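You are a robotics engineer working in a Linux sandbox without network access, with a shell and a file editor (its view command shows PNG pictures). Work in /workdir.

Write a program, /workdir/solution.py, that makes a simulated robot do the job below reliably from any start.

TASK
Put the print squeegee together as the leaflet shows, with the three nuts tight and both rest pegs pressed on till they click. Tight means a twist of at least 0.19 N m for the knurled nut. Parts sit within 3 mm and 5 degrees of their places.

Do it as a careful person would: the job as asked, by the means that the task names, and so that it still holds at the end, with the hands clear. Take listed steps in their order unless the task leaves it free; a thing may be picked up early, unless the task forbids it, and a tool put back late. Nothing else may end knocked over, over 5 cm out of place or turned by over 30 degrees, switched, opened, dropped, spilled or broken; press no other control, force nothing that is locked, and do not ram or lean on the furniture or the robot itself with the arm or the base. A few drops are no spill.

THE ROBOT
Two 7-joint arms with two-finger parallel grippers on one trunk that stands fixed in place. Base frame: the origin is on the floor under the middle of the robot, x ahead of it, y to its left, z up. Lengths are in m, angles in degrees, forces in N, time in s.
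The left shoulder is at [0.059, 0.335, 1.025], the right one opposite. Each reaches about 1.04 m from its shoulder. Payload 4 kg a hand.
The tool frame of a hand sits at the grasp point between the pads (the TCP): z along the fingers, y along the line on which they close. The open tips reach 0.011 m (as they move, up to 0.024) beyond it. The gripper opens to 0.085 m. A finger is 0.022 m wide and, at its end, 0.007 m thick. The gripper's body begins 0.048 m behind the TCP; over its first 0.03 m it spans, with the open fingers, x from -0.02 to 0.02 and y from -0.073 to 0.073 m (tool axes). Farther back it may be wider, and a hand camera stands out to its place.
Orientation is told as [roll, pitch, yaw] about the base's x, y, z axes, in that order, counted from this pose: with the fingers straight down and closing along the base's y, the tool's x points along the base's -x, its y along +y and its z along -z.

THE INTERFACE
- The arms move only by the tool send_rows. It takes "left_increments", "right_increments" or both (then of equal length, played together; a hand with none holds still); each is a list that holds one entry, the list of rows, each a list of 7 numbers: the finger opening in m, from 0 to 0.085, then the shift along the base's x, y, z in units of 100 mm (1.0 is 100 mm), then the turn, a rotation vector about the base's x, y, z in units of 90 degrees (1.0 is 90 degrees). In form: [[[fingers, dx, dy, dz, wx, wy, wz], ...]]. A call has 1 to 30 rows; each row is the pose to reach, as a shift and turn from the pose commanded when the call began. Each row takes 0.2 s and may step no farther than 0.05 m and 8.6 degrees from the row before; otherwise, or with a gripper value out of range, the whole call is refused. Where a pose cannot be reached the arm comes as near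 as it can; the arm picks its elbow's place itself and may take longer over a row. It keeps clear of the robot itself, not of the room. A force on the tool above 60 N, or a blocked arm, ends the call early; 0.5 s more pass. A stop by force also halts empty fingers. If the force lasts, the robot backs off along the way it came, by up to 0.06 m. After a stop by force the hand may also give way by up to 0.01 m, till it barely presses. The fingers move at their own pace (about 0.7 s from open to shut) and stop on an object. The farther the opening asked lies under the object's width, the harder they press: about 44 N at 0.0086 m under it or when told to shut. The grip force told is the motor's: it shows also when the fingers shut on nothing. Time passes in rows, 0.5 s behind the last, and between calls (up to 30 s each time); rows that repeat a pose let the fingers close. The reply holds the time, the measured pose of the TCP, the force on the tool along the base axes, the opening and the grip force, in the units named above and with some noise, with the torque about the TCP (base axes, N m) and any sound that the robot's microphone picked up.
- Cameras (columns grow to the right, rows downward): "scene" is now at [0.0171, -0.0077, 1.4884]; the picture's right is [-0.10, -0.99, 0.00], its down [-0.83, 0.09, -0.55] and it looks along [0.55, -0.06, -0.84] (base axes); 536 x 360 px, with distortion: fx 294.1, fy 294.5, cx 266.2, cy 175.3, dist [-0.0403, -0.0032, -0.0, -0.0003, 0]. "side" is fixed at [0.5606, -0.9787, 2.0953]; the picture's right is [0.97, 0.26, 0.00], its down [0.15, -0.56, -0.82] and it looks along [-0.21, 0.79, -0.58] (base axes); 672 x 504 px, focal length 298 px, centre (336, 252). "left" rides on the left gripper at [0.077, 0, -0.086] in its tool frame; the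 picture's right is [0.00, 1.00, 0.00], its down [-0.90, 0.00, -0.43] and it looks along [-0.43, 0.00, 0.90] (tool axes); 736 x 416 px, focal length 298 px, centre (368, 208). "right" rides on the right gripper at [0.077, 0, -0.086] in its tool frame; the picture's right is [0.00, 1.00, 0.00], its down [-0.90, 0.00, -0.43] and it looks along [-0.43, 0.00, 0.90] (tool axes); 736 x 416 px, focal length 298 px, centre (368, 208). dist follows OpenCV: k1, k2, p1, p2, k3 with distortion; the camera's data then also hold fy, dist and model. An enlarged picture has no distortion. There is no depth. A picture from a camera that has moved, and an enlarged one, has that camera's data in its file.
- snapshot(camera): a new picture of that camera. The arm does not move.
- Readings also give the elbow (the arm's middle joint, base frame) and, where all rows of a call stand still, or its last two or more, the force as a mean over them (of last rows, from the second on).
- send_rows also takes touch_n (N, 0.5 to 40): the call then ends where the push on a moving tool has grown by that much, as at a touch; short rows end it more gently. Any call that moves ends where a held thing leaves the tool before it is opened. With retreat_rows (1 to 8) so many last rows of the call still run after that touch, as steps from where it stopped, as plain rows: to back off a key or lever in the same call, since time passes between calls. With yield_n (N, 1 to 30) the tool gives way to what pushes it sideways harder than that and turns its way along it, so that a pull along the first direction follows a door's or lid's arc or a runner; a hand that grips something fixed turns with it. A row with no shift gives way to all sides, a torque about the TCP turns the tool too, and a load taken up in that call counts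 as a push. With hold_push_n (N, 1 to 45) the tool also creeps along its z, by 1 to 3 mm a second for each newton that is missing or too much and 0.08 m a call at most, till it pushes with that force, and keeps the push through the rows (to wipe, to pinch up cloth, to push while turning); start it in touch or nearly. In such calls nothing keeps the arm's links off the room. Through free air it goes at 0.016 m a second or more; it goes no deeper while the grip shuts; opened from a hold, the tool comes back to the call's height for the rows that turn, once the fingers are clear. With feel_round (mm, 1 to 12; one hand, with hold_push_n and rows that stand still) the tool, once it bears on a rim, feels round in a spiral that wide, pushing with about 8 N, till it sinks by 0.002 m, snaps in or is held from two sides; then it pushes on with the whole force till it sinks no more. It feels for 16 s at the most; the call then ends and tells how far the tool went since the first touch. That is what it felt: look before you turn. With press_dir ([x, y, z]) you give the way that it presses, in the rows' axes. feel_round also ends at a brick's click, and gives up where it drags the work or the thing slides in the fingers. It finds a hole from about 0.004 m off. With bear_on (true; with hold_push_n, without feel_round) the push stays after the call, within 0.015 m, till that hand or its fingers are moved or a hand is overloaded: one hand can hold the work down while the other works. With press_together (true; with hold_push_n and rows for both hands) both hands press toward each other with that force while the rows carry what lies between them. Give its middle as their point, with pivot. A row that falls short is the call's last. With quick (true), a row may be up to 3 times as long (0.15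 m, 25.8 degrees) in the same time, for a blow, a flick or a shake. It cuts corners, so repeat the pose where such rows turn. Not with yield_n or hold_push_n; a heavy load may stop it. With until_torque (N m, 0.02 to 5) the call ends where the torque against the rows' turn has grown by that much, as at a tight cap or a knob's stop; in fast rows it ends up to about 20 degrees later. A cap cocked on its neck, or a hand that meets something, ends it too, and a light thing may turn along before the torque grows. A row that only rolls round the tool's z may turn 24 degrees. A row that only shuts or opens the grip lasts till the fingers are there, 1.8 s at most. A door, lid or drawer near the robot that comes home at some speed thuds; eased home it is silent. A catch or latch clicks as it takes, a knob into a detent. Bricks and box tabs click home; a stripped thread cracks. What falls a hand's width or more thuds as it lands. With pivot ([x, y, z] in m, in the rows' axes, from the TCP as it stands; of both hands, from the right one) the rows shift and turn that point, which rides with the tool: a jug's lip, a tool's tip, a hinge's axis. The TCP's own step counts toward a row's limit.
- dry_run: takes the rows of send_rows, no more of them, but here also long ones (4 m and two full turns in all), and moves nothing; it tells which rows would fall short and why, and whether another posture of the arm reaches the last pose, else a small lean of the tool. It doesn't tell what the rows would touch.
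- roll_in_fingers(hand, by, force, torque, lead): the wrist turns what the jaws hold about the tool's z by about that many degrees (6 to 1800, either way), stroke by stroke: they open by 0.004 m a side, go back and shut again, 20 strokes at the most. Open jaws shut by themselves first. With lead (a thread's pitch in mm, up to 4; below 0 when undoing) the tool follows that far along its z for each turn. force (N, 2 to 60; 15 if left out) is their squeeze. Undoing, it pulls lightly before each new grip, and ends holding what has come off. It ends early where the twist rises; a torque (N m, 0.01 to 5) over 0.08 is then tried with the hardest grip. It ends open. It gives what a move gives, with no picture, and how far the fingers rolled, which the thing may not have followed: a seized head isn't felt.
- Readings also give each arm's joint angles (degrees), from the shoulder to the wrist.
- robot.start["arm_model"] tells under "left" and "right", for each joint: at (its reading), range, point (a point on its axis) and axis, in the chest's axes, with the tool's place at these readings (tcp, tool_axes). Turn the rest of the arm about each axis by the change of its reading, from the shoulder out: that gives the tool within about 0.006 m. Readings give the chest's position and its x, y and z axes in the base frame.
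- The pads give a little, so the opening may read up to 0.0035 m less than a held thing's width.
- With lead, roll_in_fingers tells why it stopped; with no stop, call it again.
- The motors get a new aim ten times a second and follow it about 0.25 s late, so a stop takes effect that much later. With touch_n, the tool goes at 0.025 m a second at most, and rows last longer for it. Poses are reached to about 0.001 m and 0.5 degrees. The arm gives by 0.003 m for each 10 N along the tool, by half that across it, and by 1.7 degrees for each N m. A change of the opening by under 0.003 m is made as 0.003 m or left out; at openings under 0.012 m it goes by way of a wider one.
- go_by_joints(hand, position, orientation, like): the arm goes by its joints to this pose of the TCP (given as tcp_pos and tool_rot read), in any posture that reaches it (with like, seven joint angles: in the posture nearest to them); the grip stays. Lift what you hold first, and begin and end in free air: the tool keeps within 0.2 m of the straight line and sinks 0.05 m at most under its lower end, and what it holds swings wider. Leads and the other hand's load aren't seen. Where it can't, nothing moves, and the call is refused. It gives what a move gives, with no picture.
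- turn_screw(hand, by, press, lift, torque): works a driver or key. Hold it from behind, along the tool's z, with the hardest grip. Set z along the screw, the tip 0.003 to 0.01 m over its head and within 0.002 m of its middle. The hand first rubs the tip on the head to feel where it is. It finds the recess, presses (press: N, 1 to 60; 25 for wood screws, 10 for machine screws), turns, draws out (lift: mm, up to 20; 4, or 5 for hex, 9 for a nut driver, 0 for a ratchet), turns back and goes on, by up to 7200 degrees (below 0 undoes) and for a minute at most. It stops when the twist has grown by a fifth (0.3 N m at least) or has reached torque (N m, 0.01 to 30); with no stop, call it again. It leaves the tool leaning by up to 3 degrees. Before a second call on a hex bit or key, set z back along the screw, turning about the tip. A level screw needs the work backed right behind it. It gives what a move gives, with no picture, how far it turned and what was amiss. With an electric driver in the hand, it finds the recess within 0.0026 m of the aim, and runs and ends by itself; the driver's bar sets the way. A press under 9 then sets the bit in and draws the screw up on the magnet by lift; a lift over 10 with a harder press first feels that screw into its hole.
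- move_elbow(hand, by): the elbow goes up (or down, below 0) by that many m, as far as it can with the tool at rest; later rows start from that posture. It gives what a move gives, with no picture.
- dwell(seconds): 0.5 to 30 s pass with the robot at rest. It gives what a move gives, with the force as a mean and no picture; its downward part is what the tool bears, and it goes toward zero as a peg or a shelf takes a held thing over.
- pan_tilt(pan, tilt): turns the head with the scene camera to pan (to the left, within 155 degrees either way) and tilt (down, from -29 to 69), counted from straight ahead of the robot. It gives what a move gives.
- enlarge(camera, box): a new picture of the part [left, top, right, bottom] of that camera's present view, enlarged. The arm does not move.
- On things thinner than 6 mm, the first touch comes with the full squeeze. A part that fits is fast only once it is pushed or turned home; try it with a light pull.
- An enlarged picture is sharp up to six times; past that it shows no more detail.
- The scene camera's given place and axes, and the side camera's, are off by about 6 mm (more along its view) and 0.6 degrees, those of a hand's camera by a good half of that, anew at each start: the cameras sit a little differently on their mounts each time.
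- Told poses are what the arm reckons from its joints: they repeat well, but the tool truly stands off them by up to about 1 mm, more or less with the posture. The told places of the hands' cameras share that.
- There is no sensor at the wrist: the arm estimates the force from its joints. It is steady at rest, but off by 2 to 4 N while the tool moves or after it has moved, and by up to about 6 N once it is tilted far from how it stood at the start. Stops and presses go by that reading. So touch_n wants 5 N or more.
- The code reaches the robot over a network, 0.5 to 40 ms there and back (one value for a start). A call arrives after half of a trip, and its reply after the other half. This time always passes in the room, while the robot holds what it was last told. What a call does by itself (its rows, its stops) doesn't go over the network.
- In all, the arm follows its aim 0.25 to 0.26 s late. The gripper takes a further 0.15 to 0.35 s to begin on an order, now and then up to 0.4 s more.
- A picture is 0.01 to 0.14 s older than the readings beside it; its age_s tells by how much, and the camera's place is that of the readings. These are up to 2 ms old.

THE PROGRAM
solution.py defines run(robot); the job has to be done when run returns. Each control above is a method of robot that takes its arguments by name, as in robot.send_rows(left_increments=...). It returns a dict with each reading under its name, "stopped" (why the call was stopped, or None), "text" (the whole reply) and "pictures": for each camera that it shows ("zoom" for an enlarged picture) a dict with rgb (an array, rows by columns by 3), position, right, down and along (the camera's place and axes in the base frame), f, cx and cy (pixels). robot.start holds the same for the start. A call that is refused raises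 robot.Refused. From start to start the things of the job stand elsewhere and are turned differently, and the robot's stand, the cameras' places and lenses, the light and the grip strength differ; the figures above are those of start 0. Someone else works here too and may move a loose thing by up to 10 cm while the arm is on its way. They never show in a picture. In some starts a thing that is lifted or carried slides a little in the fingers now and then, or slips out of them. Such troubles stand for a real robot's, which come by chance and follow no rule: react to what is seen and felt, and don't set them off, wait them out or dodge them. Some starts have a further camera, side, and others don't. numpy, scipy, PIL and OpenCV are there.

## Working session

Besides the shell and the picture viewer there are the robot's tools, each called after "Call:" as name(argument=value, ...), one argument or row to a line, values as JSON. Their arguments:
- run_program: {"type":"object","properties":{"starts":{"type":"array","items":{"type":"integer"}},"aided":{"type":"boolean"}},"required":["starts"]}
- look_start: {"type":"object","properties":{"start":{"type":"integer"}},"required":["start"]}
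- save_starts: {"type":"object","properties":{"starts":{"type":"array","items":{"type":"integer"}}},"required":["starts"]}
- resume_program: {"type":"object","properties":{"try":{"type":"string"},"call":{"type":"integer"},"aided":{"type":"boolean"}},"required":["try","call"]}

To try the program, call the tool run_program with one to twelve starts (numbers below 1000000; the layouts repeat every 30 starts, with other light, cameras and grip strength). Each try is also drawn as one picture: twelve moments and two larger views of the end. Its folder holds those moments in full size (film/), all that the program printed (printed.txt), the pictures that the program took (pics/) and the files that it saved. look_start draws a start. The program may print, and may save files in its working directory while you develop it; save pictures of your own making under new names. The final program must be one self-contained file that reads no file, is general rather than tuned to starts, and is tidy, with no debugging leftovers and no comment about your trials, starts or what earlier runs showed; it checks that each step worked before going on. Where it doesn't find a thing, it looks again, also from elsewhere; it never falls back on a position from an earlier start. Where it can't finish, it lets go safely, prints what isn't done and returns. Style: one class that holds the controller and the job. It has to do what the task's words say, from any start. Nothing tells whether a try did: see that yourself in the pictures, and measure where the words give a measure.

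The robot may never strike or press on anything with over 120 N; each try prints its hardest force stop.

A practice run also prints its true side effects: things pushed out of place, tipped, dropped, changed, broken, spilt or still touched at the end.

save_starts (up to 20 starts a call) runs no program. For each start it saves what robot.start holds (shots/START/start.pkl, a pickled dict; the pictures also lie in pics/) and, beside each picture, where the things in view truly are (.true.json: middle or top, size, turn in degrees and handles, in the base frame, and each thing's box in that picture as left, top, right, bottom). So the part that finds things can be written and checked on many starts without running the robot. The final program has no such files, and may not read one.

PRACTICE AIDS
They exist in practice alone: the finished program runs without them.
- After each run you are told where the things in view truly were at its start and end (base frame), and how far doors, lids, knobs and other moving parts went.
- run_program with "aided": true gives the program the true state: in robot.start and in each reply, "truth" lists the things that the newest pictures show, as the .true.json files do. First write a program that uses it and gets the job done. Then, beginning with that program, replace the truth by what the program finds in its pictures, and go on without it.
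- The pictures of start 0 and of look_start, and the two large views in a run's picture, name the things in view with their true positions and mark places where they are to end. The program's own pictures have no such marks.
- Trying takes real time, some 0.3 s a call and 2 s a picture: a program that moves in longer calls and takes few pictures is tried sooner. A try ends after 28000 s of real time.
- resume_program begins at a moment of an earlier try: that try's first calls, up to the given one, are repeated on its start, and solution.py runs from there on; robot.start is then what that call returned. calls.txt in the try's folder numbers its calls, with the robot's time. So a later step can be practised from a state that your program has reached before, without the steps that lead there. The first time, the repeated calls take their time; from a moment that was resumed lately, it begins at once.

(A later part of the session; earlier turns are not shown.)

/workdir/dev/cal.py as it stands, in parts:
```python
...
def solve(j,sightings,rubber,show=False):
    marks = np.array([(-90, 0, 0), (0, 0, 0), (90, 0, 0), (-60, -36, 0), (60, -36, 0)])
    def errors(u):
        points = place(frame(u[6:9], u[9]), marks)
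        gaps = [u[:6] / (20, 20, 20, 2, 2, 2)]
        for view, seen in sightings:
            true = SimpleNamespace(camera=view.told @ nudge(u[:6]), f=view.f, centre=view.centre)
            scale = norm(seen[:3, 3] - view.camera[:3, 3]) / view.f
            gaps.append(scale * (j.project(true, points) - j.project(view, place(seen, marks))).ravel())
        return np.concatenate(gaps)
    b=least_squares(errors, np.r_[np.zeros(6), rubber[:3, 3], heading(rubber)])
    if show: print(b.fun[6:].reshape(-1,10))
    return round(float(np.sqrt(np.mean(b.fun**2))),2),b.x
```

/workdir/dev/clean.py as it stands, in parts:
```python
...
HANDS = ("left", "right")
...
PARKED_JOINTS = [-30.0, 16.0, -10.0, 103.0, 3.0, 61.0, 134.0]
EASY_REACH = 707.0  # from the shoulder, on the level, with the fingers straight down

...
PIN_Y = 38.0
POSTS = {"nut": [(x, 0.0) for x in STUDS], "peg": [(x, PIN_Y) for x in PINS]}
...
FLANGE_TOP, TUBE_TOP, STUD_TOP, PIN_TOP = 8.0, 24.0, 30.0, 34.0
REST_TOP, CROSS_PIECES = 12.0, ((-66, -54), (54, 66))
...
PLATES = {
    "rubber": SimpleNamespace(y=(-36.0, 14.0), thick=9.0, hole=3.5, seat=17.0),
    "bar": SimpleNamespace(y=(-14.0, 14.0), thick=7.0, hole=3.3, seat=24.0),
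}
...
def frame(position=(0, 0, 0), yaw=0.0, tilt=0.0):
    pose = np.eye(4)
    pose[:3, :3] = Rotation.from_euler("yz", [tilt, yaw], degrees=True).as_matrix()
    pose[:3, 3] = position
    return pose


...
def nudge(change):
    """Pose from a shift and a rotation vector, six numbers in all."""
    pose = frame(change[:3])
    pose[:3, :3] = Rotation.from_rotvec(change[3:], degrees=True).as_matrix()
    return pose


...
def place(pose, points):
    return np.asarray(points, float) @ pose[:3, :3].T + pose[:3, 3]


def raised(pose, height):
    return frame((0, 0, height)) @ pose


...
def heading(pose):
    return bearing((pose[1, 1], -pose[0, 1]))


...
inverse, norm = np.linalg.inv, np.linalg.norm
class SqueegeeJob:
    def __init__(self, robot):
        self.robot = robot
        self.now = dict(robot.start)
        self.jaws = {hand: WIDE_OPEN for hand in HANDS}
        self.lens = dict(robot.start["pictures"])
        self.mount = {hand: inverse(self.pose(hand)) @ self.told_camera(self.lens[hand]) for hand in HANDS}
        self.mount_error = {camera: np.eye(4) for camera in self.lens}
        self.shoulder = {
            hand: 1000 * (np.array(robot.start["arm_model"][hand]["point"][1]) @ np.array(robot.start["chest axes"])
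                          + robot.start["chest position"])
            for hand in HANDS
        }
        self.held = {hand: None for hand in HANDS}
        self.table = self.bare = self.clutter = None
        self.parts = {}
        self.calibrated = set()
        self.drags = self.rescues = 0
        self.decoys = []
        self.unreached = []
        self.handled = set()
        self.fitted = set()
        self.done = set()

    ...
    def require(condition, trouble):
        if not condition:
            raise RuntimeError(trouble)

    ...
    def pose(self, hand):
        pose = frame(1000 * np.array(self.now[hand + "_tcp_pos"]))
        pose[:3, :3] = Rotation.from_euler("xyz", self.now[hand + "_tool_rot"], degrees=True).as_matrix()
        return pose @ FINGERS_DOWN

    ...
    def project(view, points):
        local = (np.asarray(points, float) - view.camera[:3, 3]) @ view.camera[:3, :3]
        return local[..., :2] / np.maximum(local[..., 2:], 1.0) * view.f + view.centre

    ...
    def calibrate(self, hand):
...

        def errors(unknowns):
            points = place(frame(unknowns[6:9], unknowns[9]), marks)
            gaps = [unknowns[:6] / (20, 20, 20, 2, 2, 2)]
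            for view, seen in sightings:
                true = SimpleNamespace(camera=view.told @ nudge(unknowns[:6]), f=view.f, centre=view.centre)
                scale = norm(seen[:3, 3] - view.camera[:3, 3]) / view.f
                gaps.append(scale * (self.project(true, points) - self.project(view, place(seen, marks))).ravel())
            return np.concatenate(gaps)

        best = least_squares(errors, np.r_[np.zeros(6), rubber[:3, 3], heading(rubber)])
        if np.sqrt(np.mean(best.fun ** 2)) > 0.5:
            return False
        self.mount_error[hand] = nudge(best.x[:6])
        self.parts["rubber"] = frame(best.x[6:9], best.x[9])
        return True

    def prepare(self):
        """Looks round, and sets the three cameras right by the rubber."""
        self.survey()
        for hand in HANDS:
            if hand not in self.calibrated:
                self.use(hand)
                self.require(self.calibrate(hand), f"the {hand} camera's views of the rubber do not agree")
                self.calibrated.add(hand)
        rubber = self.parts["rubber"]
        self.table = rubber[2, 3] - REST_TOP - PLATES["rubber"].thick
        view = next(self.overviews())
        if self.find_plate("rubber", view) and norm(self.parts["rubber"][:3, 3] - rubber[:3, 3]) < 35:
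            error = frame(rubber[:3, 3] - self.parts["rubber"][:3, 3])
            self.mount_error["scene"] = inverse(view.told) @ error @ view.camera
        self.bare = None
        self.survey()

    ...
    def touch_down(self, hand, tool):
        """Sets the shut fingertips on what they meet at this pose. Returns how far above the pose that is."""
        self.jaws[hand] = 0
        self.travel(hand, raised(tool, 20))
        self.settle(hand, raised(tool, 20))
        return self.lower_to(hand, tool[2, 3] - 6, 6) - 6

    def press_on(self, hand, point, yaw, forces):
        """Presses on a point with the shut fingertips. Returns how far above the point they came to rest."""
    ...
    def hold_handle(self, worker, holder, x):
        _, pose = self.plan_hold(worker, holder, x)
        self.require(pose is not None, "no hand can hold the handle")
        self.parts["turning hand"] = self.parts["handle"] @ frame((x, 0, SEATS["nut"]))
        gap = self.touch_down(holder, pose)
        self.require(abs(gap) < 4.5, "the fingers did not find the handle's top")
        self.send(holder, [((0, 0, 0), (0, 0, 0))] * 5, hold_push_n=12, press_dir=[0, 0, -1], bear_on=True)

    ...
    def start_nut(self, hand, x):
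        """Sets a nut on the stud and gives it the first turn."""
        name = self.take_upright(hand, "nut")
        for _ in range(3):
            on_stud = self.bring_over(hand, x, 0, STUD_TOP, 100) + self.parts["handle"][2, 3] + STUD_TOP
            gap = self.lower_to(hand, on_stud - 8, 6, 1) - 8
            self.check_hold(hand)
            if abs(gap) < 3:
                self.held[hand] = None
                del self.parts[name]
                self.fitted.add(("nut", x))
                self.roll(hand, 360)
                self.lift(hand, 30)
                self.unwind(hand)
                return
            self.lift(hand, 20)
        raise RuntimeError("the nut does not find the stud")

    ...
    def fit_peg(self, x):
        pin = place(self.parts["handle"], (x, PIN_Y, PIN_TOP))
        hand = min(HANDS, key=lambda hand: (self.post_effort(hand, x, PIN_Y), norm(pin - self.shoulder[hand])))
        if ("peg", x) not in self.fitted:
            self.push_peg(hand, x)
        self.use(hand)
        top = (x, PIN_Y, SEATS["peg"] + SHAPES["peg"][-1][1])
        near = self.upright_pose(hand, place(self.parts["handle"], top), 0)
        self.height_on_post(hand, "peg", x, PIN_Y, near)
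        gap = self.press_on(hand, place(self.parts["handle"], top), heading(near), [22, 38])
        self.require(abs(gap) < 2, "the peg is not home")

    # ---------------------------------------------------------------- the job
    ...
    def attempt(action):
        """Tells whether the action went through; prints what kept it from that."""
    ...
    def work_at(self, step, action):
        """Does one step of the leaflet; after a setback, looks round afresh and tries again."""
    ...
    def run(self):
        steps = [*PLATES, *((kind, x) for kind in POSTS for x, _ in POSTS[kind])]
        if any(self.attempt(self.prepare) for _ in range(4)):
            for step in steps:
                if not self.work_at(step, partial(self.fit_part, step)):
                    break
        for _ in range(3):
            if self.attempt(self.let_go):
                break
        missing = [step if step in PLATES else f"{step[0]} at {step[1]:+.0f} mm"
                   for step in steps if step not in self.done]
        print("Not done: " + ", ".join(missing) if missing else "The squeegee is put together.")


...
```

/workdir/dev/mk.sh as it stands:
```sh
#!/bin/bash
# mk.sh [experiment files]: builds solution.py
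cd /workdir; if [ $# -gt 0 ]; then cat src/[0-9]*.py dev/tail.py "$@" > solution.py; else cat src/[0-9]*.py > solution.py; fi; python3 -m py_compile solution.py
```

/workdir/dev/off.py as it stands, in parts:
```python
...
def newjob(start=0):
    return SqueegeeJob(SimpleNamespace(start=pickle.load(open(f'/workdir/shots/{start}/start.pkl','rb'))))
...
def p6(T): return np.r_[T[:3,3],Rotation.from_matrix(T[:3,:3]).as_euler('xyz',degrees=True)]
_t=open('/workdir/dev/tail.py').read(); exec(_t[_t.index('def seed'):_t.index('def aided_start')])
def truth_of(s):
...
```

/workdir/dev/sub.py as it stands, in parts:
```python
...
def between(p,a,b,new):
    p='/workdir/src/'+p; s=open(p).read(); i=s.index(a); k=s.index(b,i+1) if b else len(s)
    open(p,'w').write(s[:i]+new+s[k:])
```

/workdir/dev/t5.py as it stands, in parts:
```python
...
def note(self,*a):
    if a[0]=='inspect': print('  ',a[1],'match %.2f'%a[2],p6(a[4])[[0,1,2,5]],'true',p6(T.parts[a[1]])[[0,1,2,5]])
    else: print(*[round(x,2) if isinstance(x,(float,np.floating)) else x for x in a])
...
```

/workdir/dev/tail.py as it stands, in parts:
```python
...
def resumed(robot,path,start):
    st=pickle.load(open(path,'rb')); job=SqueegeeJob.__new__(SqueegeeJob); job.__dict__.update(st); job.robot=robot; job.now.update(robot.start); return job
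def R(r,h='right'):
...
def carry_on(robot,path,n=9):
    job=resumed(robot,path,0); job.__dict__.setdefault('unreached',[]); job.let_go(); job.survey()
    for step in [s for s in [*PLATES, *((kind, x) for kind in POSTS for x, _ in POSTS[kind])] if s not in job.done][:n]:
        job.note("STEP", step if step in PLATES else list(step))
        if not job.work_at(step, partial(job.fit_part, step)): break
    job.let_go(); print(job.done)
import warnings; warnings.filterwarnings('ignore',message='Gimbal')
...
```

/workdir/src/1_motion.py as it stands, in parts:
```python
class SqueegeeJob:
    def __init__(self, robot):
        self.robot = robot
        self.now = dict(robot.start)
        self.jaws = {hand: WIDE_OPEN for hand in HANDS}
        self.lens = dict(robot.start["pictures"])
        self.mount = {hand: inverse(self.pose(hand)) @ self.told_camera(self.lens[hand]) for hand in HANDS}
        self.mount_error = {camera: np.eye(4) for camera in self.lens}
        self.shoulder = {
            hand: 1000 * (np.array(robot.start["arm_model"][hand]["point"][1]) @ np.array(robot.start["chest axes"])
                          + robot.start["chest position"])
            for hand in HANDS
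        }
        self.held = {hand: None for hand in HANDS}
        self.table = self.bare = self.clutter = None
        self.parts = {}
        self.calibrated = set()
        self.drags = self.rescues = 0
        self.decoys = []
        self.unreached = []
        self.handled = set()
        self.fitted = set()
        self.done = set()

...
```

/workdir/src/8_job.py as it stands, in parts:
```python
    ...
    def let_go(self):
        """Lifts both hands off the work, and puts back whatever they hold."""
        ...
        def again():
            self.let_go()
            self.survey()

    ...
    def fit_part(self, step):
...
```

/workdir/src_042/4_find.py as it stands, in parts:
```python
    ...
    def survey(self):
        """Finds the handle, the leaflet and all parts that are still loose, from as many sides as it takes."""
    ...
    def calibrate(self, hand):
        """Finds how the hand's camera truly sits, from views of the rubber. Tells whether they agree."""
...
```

View /workdir/pics/m.png

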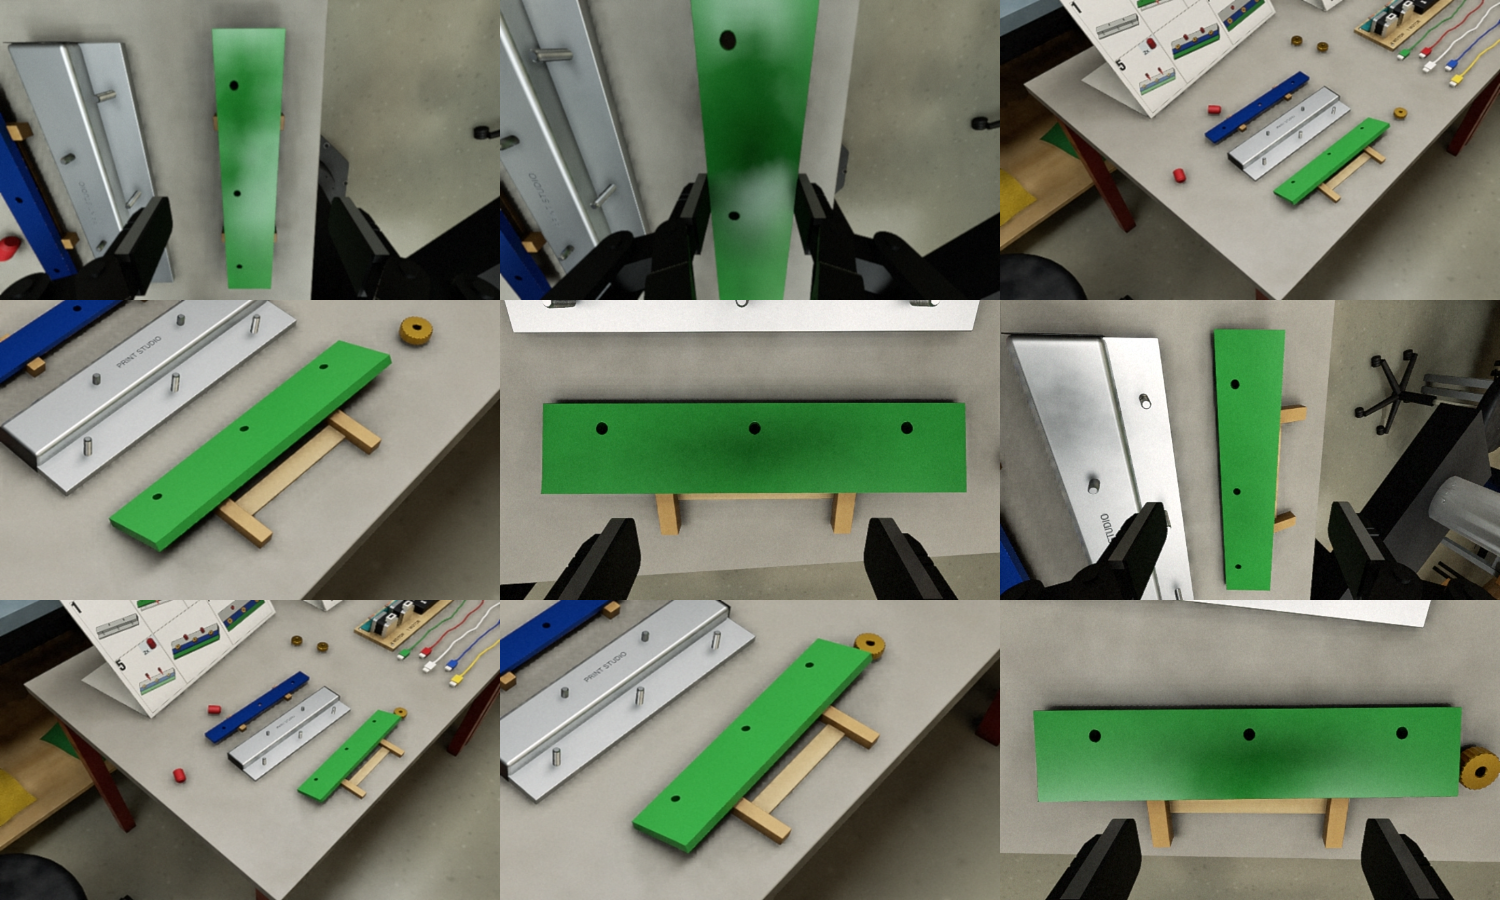

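```bash
cd /workdir && cp -r src src_057 && cp dev/clean.py dev/clean_057.py && cat dev/sub.py && grep -n "calibrated" src/*.py && python3 - <<'EOF'
import sys; sys.path.insert(0,'dev')
def sub(f,a,b):
    s=open(f).read(); assert s.count(a)==1,(f,a,s.count(a)); open(f,'w').write(s.replace(a,b))
sub('src/0_head.py','''EASY_REACH = 707.0''','''MOUNT_DOUBT = (3, 3, 5, 0.35, 0.35, 0.35)  # how far a hand's camera may sit off its told place
POSE_DOUBT = (0.5, 0.5, 0.5, 0.06, 0.06, 0.06)  # how far the hand may stand off its told pose
MARK_DOUBT = 0.12  # how well a picture shows where a point is
EASY_REACH = 707.0''')
sub('src/0_head.py','self.calibrated = set()','self.calibrated = {}')
s=open('src/4_find.py').read()
a=s.index('        def errors(unknowns):'); b=s.index('    def prepare(self):')
s=s[:a]+'''        def errors(unknowns):
            mount, strays = unknowns[4:10], unknowns[10:].reshape(-1, 6)
            points = place(frame(unknowns[:3], unknowns[3]), marks)
            gaps = [mount / MOUNT_DOUBT, (strays / POSE_DOUBT).ravel()]
            for (view, seen), stray in zip(sightings, strays):
                true = SimpleNamespace(camera=view.told @ nudge(mount + stray), f=view.f, centre=view.centre)
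                scale = norm(seen[:3, 3] - view.camera[:3, 3]) / view.f / MARK_DOUBT
                gaps.append(scale * (self.project(true, points) - self.project(view, place(seen, marks))).ravel())
            return np.concatenate(gaps)

        best = least_squares(errors, np.r_[rubber[:3, 3], heading(rubber), np.zeros(6 + 6 * len(sightings))])
        self.note("calibrated", len(sightings), float(np.sqrt(np.mean(best.fun ** 2))), np.r_[best.x[4:10], best.x[:4]])
        if np.sqrt(np.mean(best.fun ** 2)) > 1.2:
            return False
        self.mount_error[hand] = nudge(best.x[4:10])
        self.parts["rubber"] = self.calibrated[hand] = frame(best.x[:3], best.x[3])
        return True

'''+s[b:]
open('src/4_find.py','w').write(s)
sub('src/4_find.py','''                self.calibrated.add(hand)
        rubber = self.parts["rubber"]
        self.table = rubber[2, 3] - REST_TOP - PLATES["rubber"].thick
''','''        top = np.mean([pose[2, 3] for pose in self.calibrated.values()])
        rubber = raised(self.calibrated["right"], top - self.calibrated["right"][2, 3])
        self.table = top - REST_TOP - PLATES["rubber"].thick
''')
sub('src/5_handle.py','''tool[2, 3] - 6, 6) - 6''','''tool[2, 3] - 9, 6) - 9''')
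sub('src/7_fit.py','''self.require(abs(gap) < 4.5, "the fingers did not''','''self.require(-6.5 < gap < 4.5, "the fingers did not''')
sub('src/7_fit.py','''            if abs(gap) < 3:
''','''            if -3.7 < gap < 3:
''')
sub('src/7_fit.py','''        gap = self.press_on(hand, place(self.parts["handle"], top), heading(near), [22, 38])
        self.require(abs(gap) < 2, "the peg is not home")
''','''        on_peg = self.press_on(hand, place(self.parts["handle"], top), heading(near), [22, 38])
        on_tube = self.press_on(hand, place(self.parts["handle"], (x / 4, PIN_Y, TUBE_TOP)), heading(near), [12])
        self.note("peg gap", on_peg - on_tube)
        self.require(-4 < on_peg - on_tube < 1.8, "the peg is not home")
''')
sub('src/8_job.py','''        steps = [*PLATES, *((kind, x) for kind in POSTS for x, _ in POSTS[kind])]
        if any(self.attempt(self.prepare) for _ in range(4)):
            for step in steps:
                self.note("STEP", step if step in PLATES else list(step))
                if not self.work_at(step, partial(self.fit_part, step)):
                    break
''','''        stages = [[name] for name in PLATES] + [[(kind, x) for x, _ in POSTS[kind]] for kind in POSTS]
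        if any(self.attempt(self.prepare) for _ in range(4)):
            for stage in stages:
                for step in stage:
                    self.note("STEP", step if step in PLATES else list(step))
                    self.work_at(step, partial(self.fit_part, step))
                if not self.done.issuperset(stage):
                    break
''')
sub('src/8_job.py','''for step in steps if step not in self.done]''','''for stage in stages for step in stage if step not in self.done]''')
EOF
sed -n '/def work_at/,/def fit_part/p' src/8_job.py
```

```text
def sub(p,*pairs):
    p='/workdir/src/'+p; s=open(p).read()
    for a,b in zip(pairs[::2],pairs[1::2]):
        assert s.count(a)==1,(p,s.count(a),a)
        s=s.replace(a,b)
    open(p,'w').write(s)
def between(p,a,b,new):
    p='/workdir/src/'+p; s=open(p).read(); i=s.index(a); k=s.index(b,i+1) if b else len(s)
    open(p,'w').write(s[:i]+new+s[k:])
src/1_motion.py:17:        self.calibrated = set()
src/4_find.py:54:            if match < 0.85 and self.calibrated:
src/4_find.py:274:        self.note("calibrated", len(sightings), float(np.sqrt(np.mean(best.fun ** 2))), best.x)
src/4_find.py:285:            if hand not in self.calibrated:
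src/4_find.py:288:                self.calibrated.add(hand)
    def work_at(self, step, action):
        """Does one step of the leaflet; after a setback, looks round afresh and tries again."""
        def again():
            self.let_go()
            self.survey()

        for tries in range(12):
            if tries and not self.attempt(again):
                continue
            if self.attempt(action):
                self.done.add(step)
                self.unreached.clear()
                return True
        return False

    def fit_part(self, step):Traceback (most recent call last):
  File "<stdin>", line 8, in <module>
  File "<stdin>", line 3, in sub
AssertionError: ('src/0_head.py', 'self.calibrated = set()', 0)
```

```bash
cd /workdir && python3 - <<'EOF'
import sys; sys.path.insert(0,'dev')
from sub import *
sub('1_motion.py','self.calibrated = set()','self.calibrated = {}','        self.drags = self.rescues = 0\n','        self.upset = False\n        self.drags = self.rescues = 0\n')
between('4_find.py','        def errors(unknowns):','    def prepare(self):','''        def errors(unknowns):
            mount, strays = unknowns[4:10], unknowns[10:].reshape(-1, 6)
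            points = place(frame(unknowns[:3], unknowns[3]), marks)
            gaps = [mount / MOUNT_DOUBT, (strays / POSE_DOUBT).ravel()]
            for (view, seen), stray in zip(sightings, strays):
                true = SimpleNamespace(camera=view.told @ nudge(mount + stray), f=view.f, centre=view.centre)
                scale = norm(seen[:3, 3] - view.camera[:3, 3]) / view.f / MARK_DOUBT
                gaps.append(scale * (self.project(true, points) - self.project(view, place(seen, marks))).ravel())
            return np.concatenate(gaps)

        best = least_squares(errors, np.r_[rubber[:3, 3], heading(rubber), np.zeros(6 + 6 * len(sightings))])
        self.note("calibrated", len(sightings), float(np.sqrt(np.mean(best.fun ** 2))), np.r_[best.x[4:10], best.x[:4]])
        if np.sqrt(np.mean(best.fun ** 2)) > 1.2:
            return False
        self.mount_error[hand] = nudge(best.x[4:10])
        self.parts["rubber"] = self.calibrated[hand] = frame(best.x[:3], best.x[3])
        return True

''')
sub('4_find.py','''                self.calibrated.add(hand)
        rubber = self.parts["rubber"]
        self.table = rubber[2, 3] - REST_TOP - PLATES["rubber"].thick
''','''        top = np.mean([pose[2, 3] for pose in self.calibrated.values()])
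        rubber = raised(self.calibrated["right"], top - self.calibrated["right"][2, 3])
        self.table = top - REST_TOP - PLATES["rubber"].thick
''')
sub('5_handle.py','''tool[2, 3] - 6, 6) - 6''','''tool[2, 3] - 9, 6) - 9''')
sub('7_fit.py','''self.require(abs(gap) < 4.5, "the fingers did not''','''self.require(-6.5 < gap < 4.5, "the fingers did not''',
'''            if abs(gap) < 3:
''','''            if -3.7 < gap < 3:
''','''        gap = self.press_on(hand, place(self.parts["handle"], top), heading(near), [22, 38])
        self.require(abs(gap) < 2, "the peg is not home")
''','''        on_peg = self.press_on(hand, place(self.parts["handle"], top), heading(near), [22, 38])
        on_tube = self.press_on(hand, place(self.parts["handle"], (x / 4, PIN_Y, TUBE_TOP)), heading(near), [12])
        self.note("peg gap", on_peg - on_tube)
        self.require(-4 < on_peg - on_tube < 1.8, "the peg is not home")
''')
between('8_job.py','    def work_at(','    def fit_part(','''    def start_afresh(self):
        self.let_go()
        self.survey()

    def work_at(self, step):
        """Does one step of the leaflet; after a setback, looks round afresh and tries again."""
        self.note("STEP", step if step in PLATES else list(step))
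        for _ in range(12):
            if self.upset and not self.attempt(self.start_afresh):
                continue
            self.upset = not self.attempt(partial(self.fit_part, step))
            if not self.upset:
                self.done.add(step)
                self.unreached.clear()
                return

''')
sub('8_job.py','''        steps = [*PLATES, *((kind, x) for kind in POSTS for x, _ in POSTS[kind])]
        if any(self.attempt(self.prepare) for _ in range(4)):
            for step in steps:
                self.note("STEP", step if step in PLATES else list(step))
                if not self.work_at(step, partial(self.fit_part, step)):
                    break
''','''        stages = [[name] for name in PLATES] + [[(kind, x) for x, _ in POSTS[kind]] for kind in POSTS]
        if any(self.attempt(self.prepare) for _ in range(4)):
            for stage in stages:
                for step in stage:
                    self.work_at(step)
                if not self.done.issuperset(stage):
                    break
''','''for step in steps if step not in self.done]''','''for stage in stages for step in stage if step not in self.done]''')
s=open('dev/tail.py').read()
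s=s.replace('''        job.note("STEP", step if step in PLATES else list(step))
        if not job.work_at(step, partial(job.fit_part, step)): break
''','''        job.work_at(step)
        if step not in job.done: break
''').replace("job=SqueegeeJob.__new__(SqueegeeJob); job.__dict__.update(st);","job=SqueegeeJob.__new__(SqueegeeJob); job.upset=False; job.__dict__.update(st);")
open('dev/tail.py','w').write(s)
EOF
grep -n "DOUBT" src/*.py | head; cat > /tmp/d.py <<'EOF'
exec(open('/workdir/dev/cal.py').read())
import time, inspect
res=pickle.load(open('/tmp/cal.pkl','rb'))
# run the real calibrate() tail on stored sightings
src4=open('src/4_find.py').read(); a=src4.index('        marks = np.array([(-90'); b=src4.index('    def prepare(self):')
exec('def tail(self,hand,rubber,sightings):\n'+src4[a:b])
j=newjob(0); log=[]; j.note=lambda *a: log.append(a)
t=time.time()
for run,s,rub,out,mount in res:
    for k in (0,1):
        ok=tail(j,HANDS[k],rub,[(SimpleNamespace(**v),seen) for v,seen in out[8*k:8*k+8]])
        if s==96: print(s,ok,log[-1])
r=np.array([l[2] for l in log]); print(np.median(r),np.sort(r)[-6:],(time.time()-t)/len(r))
z=np.array([l[3][8] for l in log]).reshape(-1,2).mean(1)-761; print(z.mean(),z.std(),z.min(),z.max())
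run,s,rub,out,mount=res[0]
for d in (3,5,8,12,20):
    S=[(SimpleNamespace(**v),frame((d*(i>=6),0,0))@seen) for i,(v,seen) in enumerate(out[:8])]
    tail(j,'left',rub,S); print(d,log[-1][2:])
EOF
python3 /tmp/d.py
```

```text
src/0_head.py:25:MOUNT_DOUBT = (3, 3, 5, 0.35, 0.35, 0.35)  # how far a hand's camera may sit off its told place
src/0_head.py:26:POSE_DOUBT = (0.5, 0.5, 0.5, 0.06, 0.06, 0.06)  # how far the hand may stand off its told pose
src/0_head.py:27:MARK_DOUBT = 0.12  # how well a picture shows where a point is
src/4_find.py:267:            gaps = [mount / MOUNT_DOUBT, (strays / POSE_DOUBT).ravel()]
src/4_find.py:270:                scale = norm(seen[:3, 3] - view.camera[:3, 3]) / view.f / MARK_DOUBT
96 True ('calibrated', 8, 0.4028396378385431, array([  -0.45,    0.04,    4.7 ,   -0.23,    0.06,    0.21,  530.51, -195.84,  760.46,  -53.96]))
96 True ('calibrated', 8, 0.726157801091788, array([  -4.86,   -0.27,    0.92,    0.08,    0.05,   -0.32,  531.35, -195.33,  761.1 ,  -53.58]))
96 True ('calibrated', 8, 0.37977176727834183, array([  -0.31,    0.14,    4.31,   -0.23,    0.06,    0.22,  530.47, -195.71,  760.79,  -53.98]))
96 True ('calibrated', 8, 0.722557595835079, array([  -4.98,   -0.42,    0.89,    0.04,    0.1 ,   -0.36,  531.31, -195.44,  761.3 ,  -53.53]))
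0.466781311704039 [0.68 0.69 0.71 0.72 0.73 0.73] 0.1297434065490961
-0.28503297404219197 0.3344161479776909 -0.8352149707053513 0.6634985640635023
3 (0.6548567699060841, array([   0.82,    0.25,    6.99,   -0.03,    0.3 ,    0.12,  515.29, -147.28,  761.85,  -54.18]))
5 (0.9063296270963453, array([   0.42,    0.48,    6.94,   -0.02,    0.3 ,    0.13,  515.75, -147.22,  761.92,  -54.18]))
8 (1.349093270950797, array([  -0.18,    0.83,    6.86,    0.  ,    0.29,    0.13,  516.44, -147.13,  762.04,  -54.18]))
12 (1.9796268532194938, array([  -1.  ,    1.28,    6.76,    0.03,    0.29,    0.14,  517.37, -147.01,  762.19,  -54.19]))
20 (3.2806618406379084, array([  -2.66,    2.17,    6.56,    0.08,    0.29,    0.17,  519.24, -146.77,  762.48,  -54.22]))
```

```bash
cd /workdir && dev/mk.sh dev/full.py && python3 -m pyflakes solution.py 2>/dev/null | head
```

```text
(no output)
```

Call:
run_program(
  starts=[96,114,90],
)

```text
start 96: the program ran to its end; ended at 1337 s after 497 calls; force stops 0; side effects: none; picture: runs/059_start96/film.png
truly, at the start (base frame, m): squeegee handle middle [0.631, -0.084, 0.757], turned -46.0 degrees; squeegee rubber middle [0.523, -0.202, 0.756], turned -54.0 degrees; clamp bar middle [0.692, -0.022, 0.755], turned -36.0 degrees; knurled nut middle [0.528, 0.053, 0.747], turned -170.0 degrees; knurled nut middle [0.821, -0.185, 0.747], turned 56.0 degrees; knurled nut middle [0.78, -0.251, 0.747], turned 3.0 degrees; rest peg middle [0.5, -0.058, 0.749], turned -21.0 degrees; rest peg middle [0.438, 0.095, 0.749], turned -33.0 degrees; batten rest middle [0.523, -0.202, 0.746], turned -54.0 degrees; motor plug middle [0.689, -0.423, 0.746], turned 45.0 degrees; motor plug middle [0.733, -0.379, 0.746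], turned 45.0 degrees; motor plug middle [0.737, -0.426, 0.746], turned 45.0 degrees; motor plug middle [0.777, -0.335, 0.746], turned 45.0 degrees; batten rest middle [0.692, -0.022, 0.746], turned -36.0 degrees; motor plug middle [0.78, -0.383, 0.746], turned 45.0 degrees
truly, at the end (base frame, m): squeegee handle middle [0.63, -0.088, 0.757], turned -47.0 degrees; squeegee rubber middle [0.607, -0.109, 0.752], turned -47.0 degrees; clamp bar middle [0.615, -0.103, 0.76], turned -47.0 degrees; knurled nut middle [0.553, -0.037, 0.771], turned 127.0 degrees; knurled nut middle [0.676, -0.168, 0.771], turned -69.0 degrees; knurled nut middle [0.614, -0.102, 0.771], turned -31.0 degrees; rest peg middle [0.611, -0.043, 0.776], turned -85.0 degrees; rest peg middle [0.673, -0.109, 0.776], turned -152.0 degrees; wired breadboard middle [0.71, 0.619, 0.91], turned -33.0 degrees; wire reel middle [0.657, 0.757, 0.914], turned -45.0 degrees; motor plug middle [0.689, -0.423, 0.746], turned 45.0 degrees; batten rest middle [0.523, -0.203, 0.746], turned -54.0 degrees; motor plug middle [0.737, -0.426, 0.746], turned 45.0 degrees; motor plug middle [0.733, -0.379, 0.746], turned 45.0 degrees; wire reel middle [0.838, 0.536, 0.914], turned -45.0 degrees; motor plug middle [0.78, -0.383, 0.746], turned 45.0 degrees
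The squeegee is put together.

start 114: the program ran to its end; ended at 1400 s after 573 calls; force stops 0; side effects: none; picture: runs/059_start114/film.png
truly, at the start (base frame, m): squeegee handle middle [0.56, -0.078, 0.757], turned -49.0 degrees; squeegee rubber middle [0.466, -0.169, 0.756], turned -49.0 degrees; clamp bar middle [0.627, -0.022, 0.755], turned -49.0 degrees; knurled nut middle [0.83, -0.11, 0.747], turned -36.0 degrees; knurled nut middle [0.598, -0.287, 0.747], turned 9.0 degrees; knurled nut middle [0.805, -0.163, 0.747], turned -173.0 degrees; rest peg middle [0.623, 0.064, 0.749], turned -94.0 degrees; rest peg middle [0.465, 0.12, 0.749], turned -161.0 degrees; batten rest middle [0.466, -0.169, 0.746], turned -49.0 degrees; batten rest middle [0.627, -0.022, 0.746], turned -49.0 degrees; leaflet middle [0.833, 0.133, 0.873], turned -37.0 degrees; motor plug middle [0.689, -0.423, 0.746], turned 45.0 degrees; motor plug middle [0.733, -0.379, 0.746], turned 45.0 degrees; motor plug middle [0.777, -0.335, 0.746], turned 45.0 degrees; motor plug middle [0.737, -0.426, 0.746], turned 45.0 degrees; motor plug middle [0.78, -0.383, 0.746], turned 45.0 degrees
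truly, at the end (base frame, m): squeegee handle middle [0.556, -0.081, 0.757], turned -51.0 degrees; squeegee rubber middle [0.532, -0.101, 0.752], turned -51.0 degrees; clamp bar middle [0.539, -0.094, 0.76], turned -51.0 degrees; knurled nut middle [0.596, -0.165, 0.771], turned 176.0 degrees; knurled nut middle [0.483, -0.025, 0.771], turned 176.0 degrees; knurled nut middle [0.54, -0.095, 0.771], turned 59.0 degrees; rest peg middle [0.598, -0.106, 0.776], turned -155.0 degrees; rest peg middle [0.541, -0.036, 0.776], turned -66.0 degrees; wired breadboard middle [0.71, 0.619, 0.91], turned -33.0 degrees; wire reel middle [0.657, 0.757, 0.914], turned -45.0 degrees; motor plug middle [0.689, -0.423, 0.746], turned 45.0 degrees; batten rest middle [0.457, -0.175, 0.746], turned -52.0 degrees; motor plug middle [0.737, -0.426, 0.746], turned 45.0 degrees; motor plug middle [0.733, -0.379, 0.746], turned 45.0 degrees; wire reel middle [0.838, 0.536, 0.914], turned -45.0 degrees; motor plug middle [0.78, -0.383, 0.746], turned 45.0 degrees
Setback: the right arm was stopped on its way: stopped in row 9 (right hand): the held thing left the tool; the commanded pose is now the measured one
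The squeegee is put together.

start 90: the program ran to its end; ended at 1323 s after 526 calls; force stops 0; side effects: none; picture: runs/059_start90/film.png
truly, at the start (base frame, m): squeegee handle middle [0.66, -0.077, 0.757], turned -44.0 degrees; squeegee rubber middle [0.524, -0.142, 0.756], turned -43.0 degrees; clamp bar middle [0.668, 0.048, 0.755], turned -38.0 degrees; knurled nut middle [0.646, -0.25, 0.747], turned 61.0 degrees; knurled nut middle [0.643, -0.168, 0.747], turned 134.0 degrees; knurled nut middle [0.815, -0.095, 0.747], turned 164.0 degrees; rest peg middle [0.442, 0.127, 0.749], turned 90.0 degrees; rest peg middle [0.544, 0.028, 0.749], turned -83.0 degrees; batten rest middle [0.524, -0.142, 0.746], turned -43.0 degrees; batten rest middle [0.668, 0.048, 0.746], turned -38.0 degrees; motor plug middle [0.725, -0.388, 0.746], turned 45.0 degrees; motor plug middle [0.768, -0.344, 0.746], turned 45.0 degrees; leaflet middle [0.87, 0.133, 0.873], turned -31.0 degrees; motor plug middle [0.772, -0.391, 0.746], turned 45.0 degrees; motor plug middle [0.812, -0.3, 0.746], turned 45.0 degrees; motor plug middle [0.816, -0.347, 0.746], turned 45.0 degrees
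truly, at the end (base frame, m): squeegee handle middle [0.66, -0.079, 0.757], turned -44.0 degrees; squeegee rubber middle [0.638, -0.103, 0.752], turned -44.0 degrees; clamp bar middle [0.645, -0.095, 0.76], turned -44.0 degrees; knurled nut middle [0.646, -0.094, 0.771], turned -4.0 degrees; knurled nut middle [0.581, -0.032, 0.771], turned 144.0 degrees; knurled nut middle [0.71, -0.157, 0.771], turned 44.0 degrees; rest peg middle [0.64, -0.036, 0.776], turned 137.0 degrees; rest peg middle [0.704, -0.098, 0.776], turned -17.0 degrees; wired breadboard middle [0.746, 0.654, 0.91], turned -33.0 degrees; motor plug middle [0.725, -0.388, 0.746], turned 45.0 degrees; wire reel middle [0.693, 0.792, 0.914], turned -45.0 degrees; batten rest middle [0.523, -0.142, 0.746], turned -43.0 degrees; motor plug middle [0.772, -0.391, 0.746], turned 45.0 degrees; motor plug middle [0.768, -0.344, 0.746], turned 45.0 degrees
The squeegee is put together.
```

```bash
cd /workdir && for s in 96 114 90; do echo == $s; grep "calibrated\|peg gap\|pressed\|on stud\|hold at\|in by\|SETBACK\|wring" runs/059_start$s/out.txt | cut -c1-130 | awk '/wring/{printf "%s|%s ", $3, $4; next} {print}'; done
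```

```text
== 96
  65.6 calibrated 8 0.4 [  -0.94    1.56    5.03   -0.23    0.12    0.18  532.13 -196.13  760.91  -53.95]
 119.1 calibrated 8 0.76 [  -4.51   -0.15    0.52    0.08    0.08   -0.47  531.15 -194.89  761.49  -53.42]
 207.2 in by 5.32
 242.1 in by 7.41
 287.0 on stud 0.02 [0.3, 0.5, -0.2]
 333.5 hold at -2.8 248.9 [633.98  55.65 -41.56]
0.24|stopped 0.4|stopped 0.4|- 0.4|-  585.6 on stud -0.66 [1.3, 0.0, 1.9]
 634.8 hold at -0.18 278.89 [374.82  41.08 -81.15]
0.24|stopped 0.4|- 0.4|- 0.4|stopped  904.7 on stud -1.34 [-0.7, 0.7, 1.0]
 950.1 hold at -0.79 273.56 [484.99  57.99 -93.85]
0.24|stopped 0.4|- 0.4|- 0.4|- 1187.4 pressed -1.67 [-1.8, -0.6, 19.6] None
1189.5 pressed -1.87 [-2.3, -1.7, 37.4] None
1199.6 pressed -1.44 [0.0, -0.5, 10.9] None
1200.9 peg gap -0.42
1317.6 pressed -1.04 [-3.8, -1.6, 19.6] snap
1319.8 pressed -1.34 [-1.8, -0.5, 37.5] None
1331.2 pressed -1.06 [-1.8, -1.6, 11.5] None
1332.5 peg gap -0.28
== 114
  66.5 calibrated 8 0.61 [  -1.17    0.48    3.34    0.09   -0.08   -0.1   474.2  -162.44  761.06  -49.47]
 120.7 calibrated 8 0.6 [   0.82    1.3    -2.75    0.03    0.23   -0.18  473.04 -162.11  762.2   -49.18]
 170.3 in by 5.8
 209.8 in by 5.33
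 236.8 SETBACK the right arm was stopped on its way: stopped in row 9 (right hand): the held thing left the tool; the commanded po
 362.7 on stud -0.63 [-0.3, -0.2, 0.3]
 411.7 hold at -1.14 273.22 [ 616.2    62.6  -106.92]
0.24|stopped 0.4|stopped 0.4|- 0.4|stopped  657.7 on stud -1.34 [-1.1, -0.5, -0.1]
 703.0 hold at -0.4 277.55 [320.68  46.22 -76.45]
0.24|stopped 0.4|stopped 0.4|stopped 0.4|stopped  936.2 on stud -0.58 [-0.2, 0.9, 0.2]
 984.8 hold at -1.29 272.67 [425.7   58.46 -84.78]
0.24|stopped 0.4|stopped 0.4|stopped 0.4|stopped 1250.2 pressed -2.67 [-2.7, -0.7, 21.2] None
1252.3 pressed -2.87 [-1.3, -1.3, 38.0] None
1263.0 pressed -2.43 [-1.8, -1.4, 11.7] None
1264.3 peg gap -0.44
1380.9 pressed -2.34 [-2.9, -0.6, 21.4] None
1383.0 pressed -2.64 [-0.8, 0.0, 38.0] None
1393.8 pressed -2.29 [-0.4, 0.2, 10.5] None
1395.2 peg gap -0.35
== 90
  67.3 calibrated 8 0.66 [  -1.24   -0.17   -2.07   -0.1    -0.1    -0.24  531.03 -133.42  760.36  -43.12]
 120.8 calibrated 8 0.55 [   0.99   -2.82   -0.84   -0.02   -0.29   -0.16  531.04 -134.06  762.35  -43.08]
 170.4 in by 6.36
 210.2 in by 7.58
 280.6 on stud -0.53 [0.6, 0.0, 1.6]
 326.2 hold at 0.27 249.44 [666.92  61.18 -36.14]
0.24|stopped 0.4|stopped 0.4|stopped 0.4|stopped  543.5 on stud -1.18 [0.2, -0.4, 1.5]
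 591.7 hold at -2.5 278.13 [398.54  37.7  -85.22]
0.24|stopped 0.4|stopped 0.4|stopped 0.4|stopped  833.5 on stud -1.02 [-0.9, -1.0, 0.9]
 881.7 hold at -2.12 274.0 [505.22  57.28 -98.03]
0.24|stopped 0.4|stopped 0.4|- 0.4|stopped 1178.5 pressed -0.88 [-1.1, -1.6, 21.1] None
1180.6 pressed -1.08 [-1.1, -1.7, 37.7] None
1190.8 pressed -0.63 [-0.3, -0.7, 11.3] None
1192.2 peg gap -0.45
1303.3 pressed -0.61 [-0.7, -1.9, 20.5] None
1305.4 pressed -0.91 [-2.0, -1.6, 36.8] None
1316.6 pressed -0.54 [-1.1, -1.1, 10.8] None
1317.9 peg gap -0.38
```

```bash
cd /workdir && for s in 114 96; do echo == $s; grep "inspect_handle" runs/059_start$s/out.txt | awk '{printf "%s:%s:", $1,$4; sub(/.* at \[ */,""); printf "%s/%s  ", $3,$5}'; echo; done; python3 - <<'EOF'
import glob,re,numpy as np
for f in sorted(glob.glob('runs/0[45]*_start*/out.txt')):
    z=[float(re.findall(r'[-\d.]+',l.split(' at ')[1])[2]) for l in open(f) if 'inspect_handle' in l and float(l.split()[0])>150]
    if len(z)>15: print(f[5:-8],len(z),np.round(np.percentile(np.array(z)-740,[0,50,100]),1),end='; ')
EOF
```

```text
== 114
21.6:0.95:738.93/0.12  144.5:0.95:741.57/0.06  163.7:0.96:740.24/0.05  177.1:0.97:739.62/0.05  203.4:0.92:740.78/0.05  216.8:1.00:740.37/0.04  251.4:0.82:740.81/0.03  352.4:0.93:739.99/-0.01  353.9:1.00:739.99/-0.01  393.7:0.91:739.94/-0.04  590.8:0.91:740.04/-0.07  647.7:0.92:741.28/-0.08  649.1:1.00:741.28/-0.08  688.5:0.94:740.17/-0.02  872.3:0.95:740.46/0.02  925.2:0.88:740.4/0.04  926.6:1.00:740.4/0.04  967.3:0.90:740.88/0.04  1162.4:0.92:740.62/0.08  1218.2:0.92:740.44/0.08  1219.7:1.00:740.44/0.08  1238.3:0.96:741.08/0.07  1345.2:0.92:740.75/0.07  1346.7:1.00:740.76/0.07  1370.0:0.89:740.87/0.09  
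== 96
21.8:0.92:748.04/0.09  146.7:0.93:741.22/0.04  200.6:0.97:739.54/0.04  214.2:1.00:738.73/0.03  235.7:0.93:739.89/0.02  252.8:0.99:738.85/0.02  276.4:0.98:739.48/-0.  277.8:1.00:739.48/-0.  318.3:0.99:739.56/-0.02  518.1:0.98:739.87/-0.05  574.1:0.82:740.04/-0.05  575.6:1.00:740.04/-0.05  616.8:0.89:739.84/-0.02  839.3:0.90:740.09/0.02  893.9:0.92:740.66/0.01  895.3:1.00:740.66/0.01  936.4:0.91:740.42/0.02  1138.6:0.93:739.88/0.05  1155.0:0.92:740.15/0.05  1156.4:0.97:740.15/0.05  1177.5:0.88:740.1/0.04  1285.4:0.91:739.55/0.04  1286.8:0.95:739.55/0.04  1306.5:0.93:739.53/0.03  
041_start68 23 [-1.2  0.8  1.2]; 041_start69 23 [-0.8 -0.3  0.3]; 041_start70 25 [-1.6 -0.5  0.4]; 041_start71 25 [-0.5  0.3  1.4]; 041_start72 23 [-0.6 -0.   0.6]; 041_start73 23 [-0.9 -0.4  0.5]; 048_start1 32 [-1.4 -0.7 -0.2]; 054_start14 21 [-1.2 -0.5  0.5]; 058_start114 41 [-0.6  1.2  1.9]; 058_start90 22 [-0.7  2.1  2.5]; 059_start114 23 [-0.4  0.4  1.3]; 059_start90 22 [-0.8  1.4  1.8]; 059_start96 22 [-1.3 -0.1  0.7]; 
```

```bash
cd /workdir && python3 dev/strip.py && cp dev/clean.py solution.py && python3 -m py_compile solution.py && md5sum solution.py && wc -l solution.py && awk 'length>120' solution.py | wc -l && grep -n "note\|NOTE\|p6\|traceback\|pickle\|open(" solution.py; diff dev/clean_057.py solution.py | grep -c '^[<>]'; sed -n '/def start_afresh/,$p' solution.py
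```

```text
1970 lines False False
e672e2dbd4106ab0e096b2843c8b53f8  solution.py
1970 solution.py
0
72
    def start_afresh(self):
        self.let_go()
        self.survey()

    def work_at(self, step):
        """Does one step of the leaflet; after a setback, looks round afresh and tries again."""
        for _ in range(12):
            if self.upset and not self.attempt(self.start_afresh):
                continue
            self.upset = not self.attempt(partial(self.fit_part, step))
            if not self.upset:
                self.done.add(step)
                self.unreached.clear()
                return

    def fit_part(self, step):
        if all(self.gap_to_handle(name) > 12 for name in self.handled.intersection(self.loose(*PLATES))):
            if self.reach_needed(self.parts["handle"]) > EASY_REACH or not self.has_headroom(self.parts["handle"]):
                self.move_handle()
        for name in self.in_the_way(self.parts["handle"]) if step == "rubber" else ():
            self.shift(name)
        if step in PLATES:
            self.fit_plate(step)
        else:
            {"nut": self.fit_nut, "peg": self.fit_peg}[step[0]](step[1])

    def run(self):
        stages = [[name] for name in PLATES] + [[(kind, x) for x, _ in POSTS[kind]] for kind in POSTS]
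        if any(self.attempt(self.prepare) for _ in range(4)):
            for stage in stages:
                for step in stage:
                    self.work_at(step)
                if not self.done.issuperset(stage):
                    break
        for _ in range(3):
            if self.attempt(self.let_go):
                break
        missing = [step if step in PLATES else f"{step[0]} at {step[1]:+.0f} mm"
                   for stage in stages for step in stage if step not in self.done]
        print("Not done: " + ", ".join(missing) if missing else "The squeegee is put together.")


def run(robot):
    SqueegeeJob(robot).run()
```

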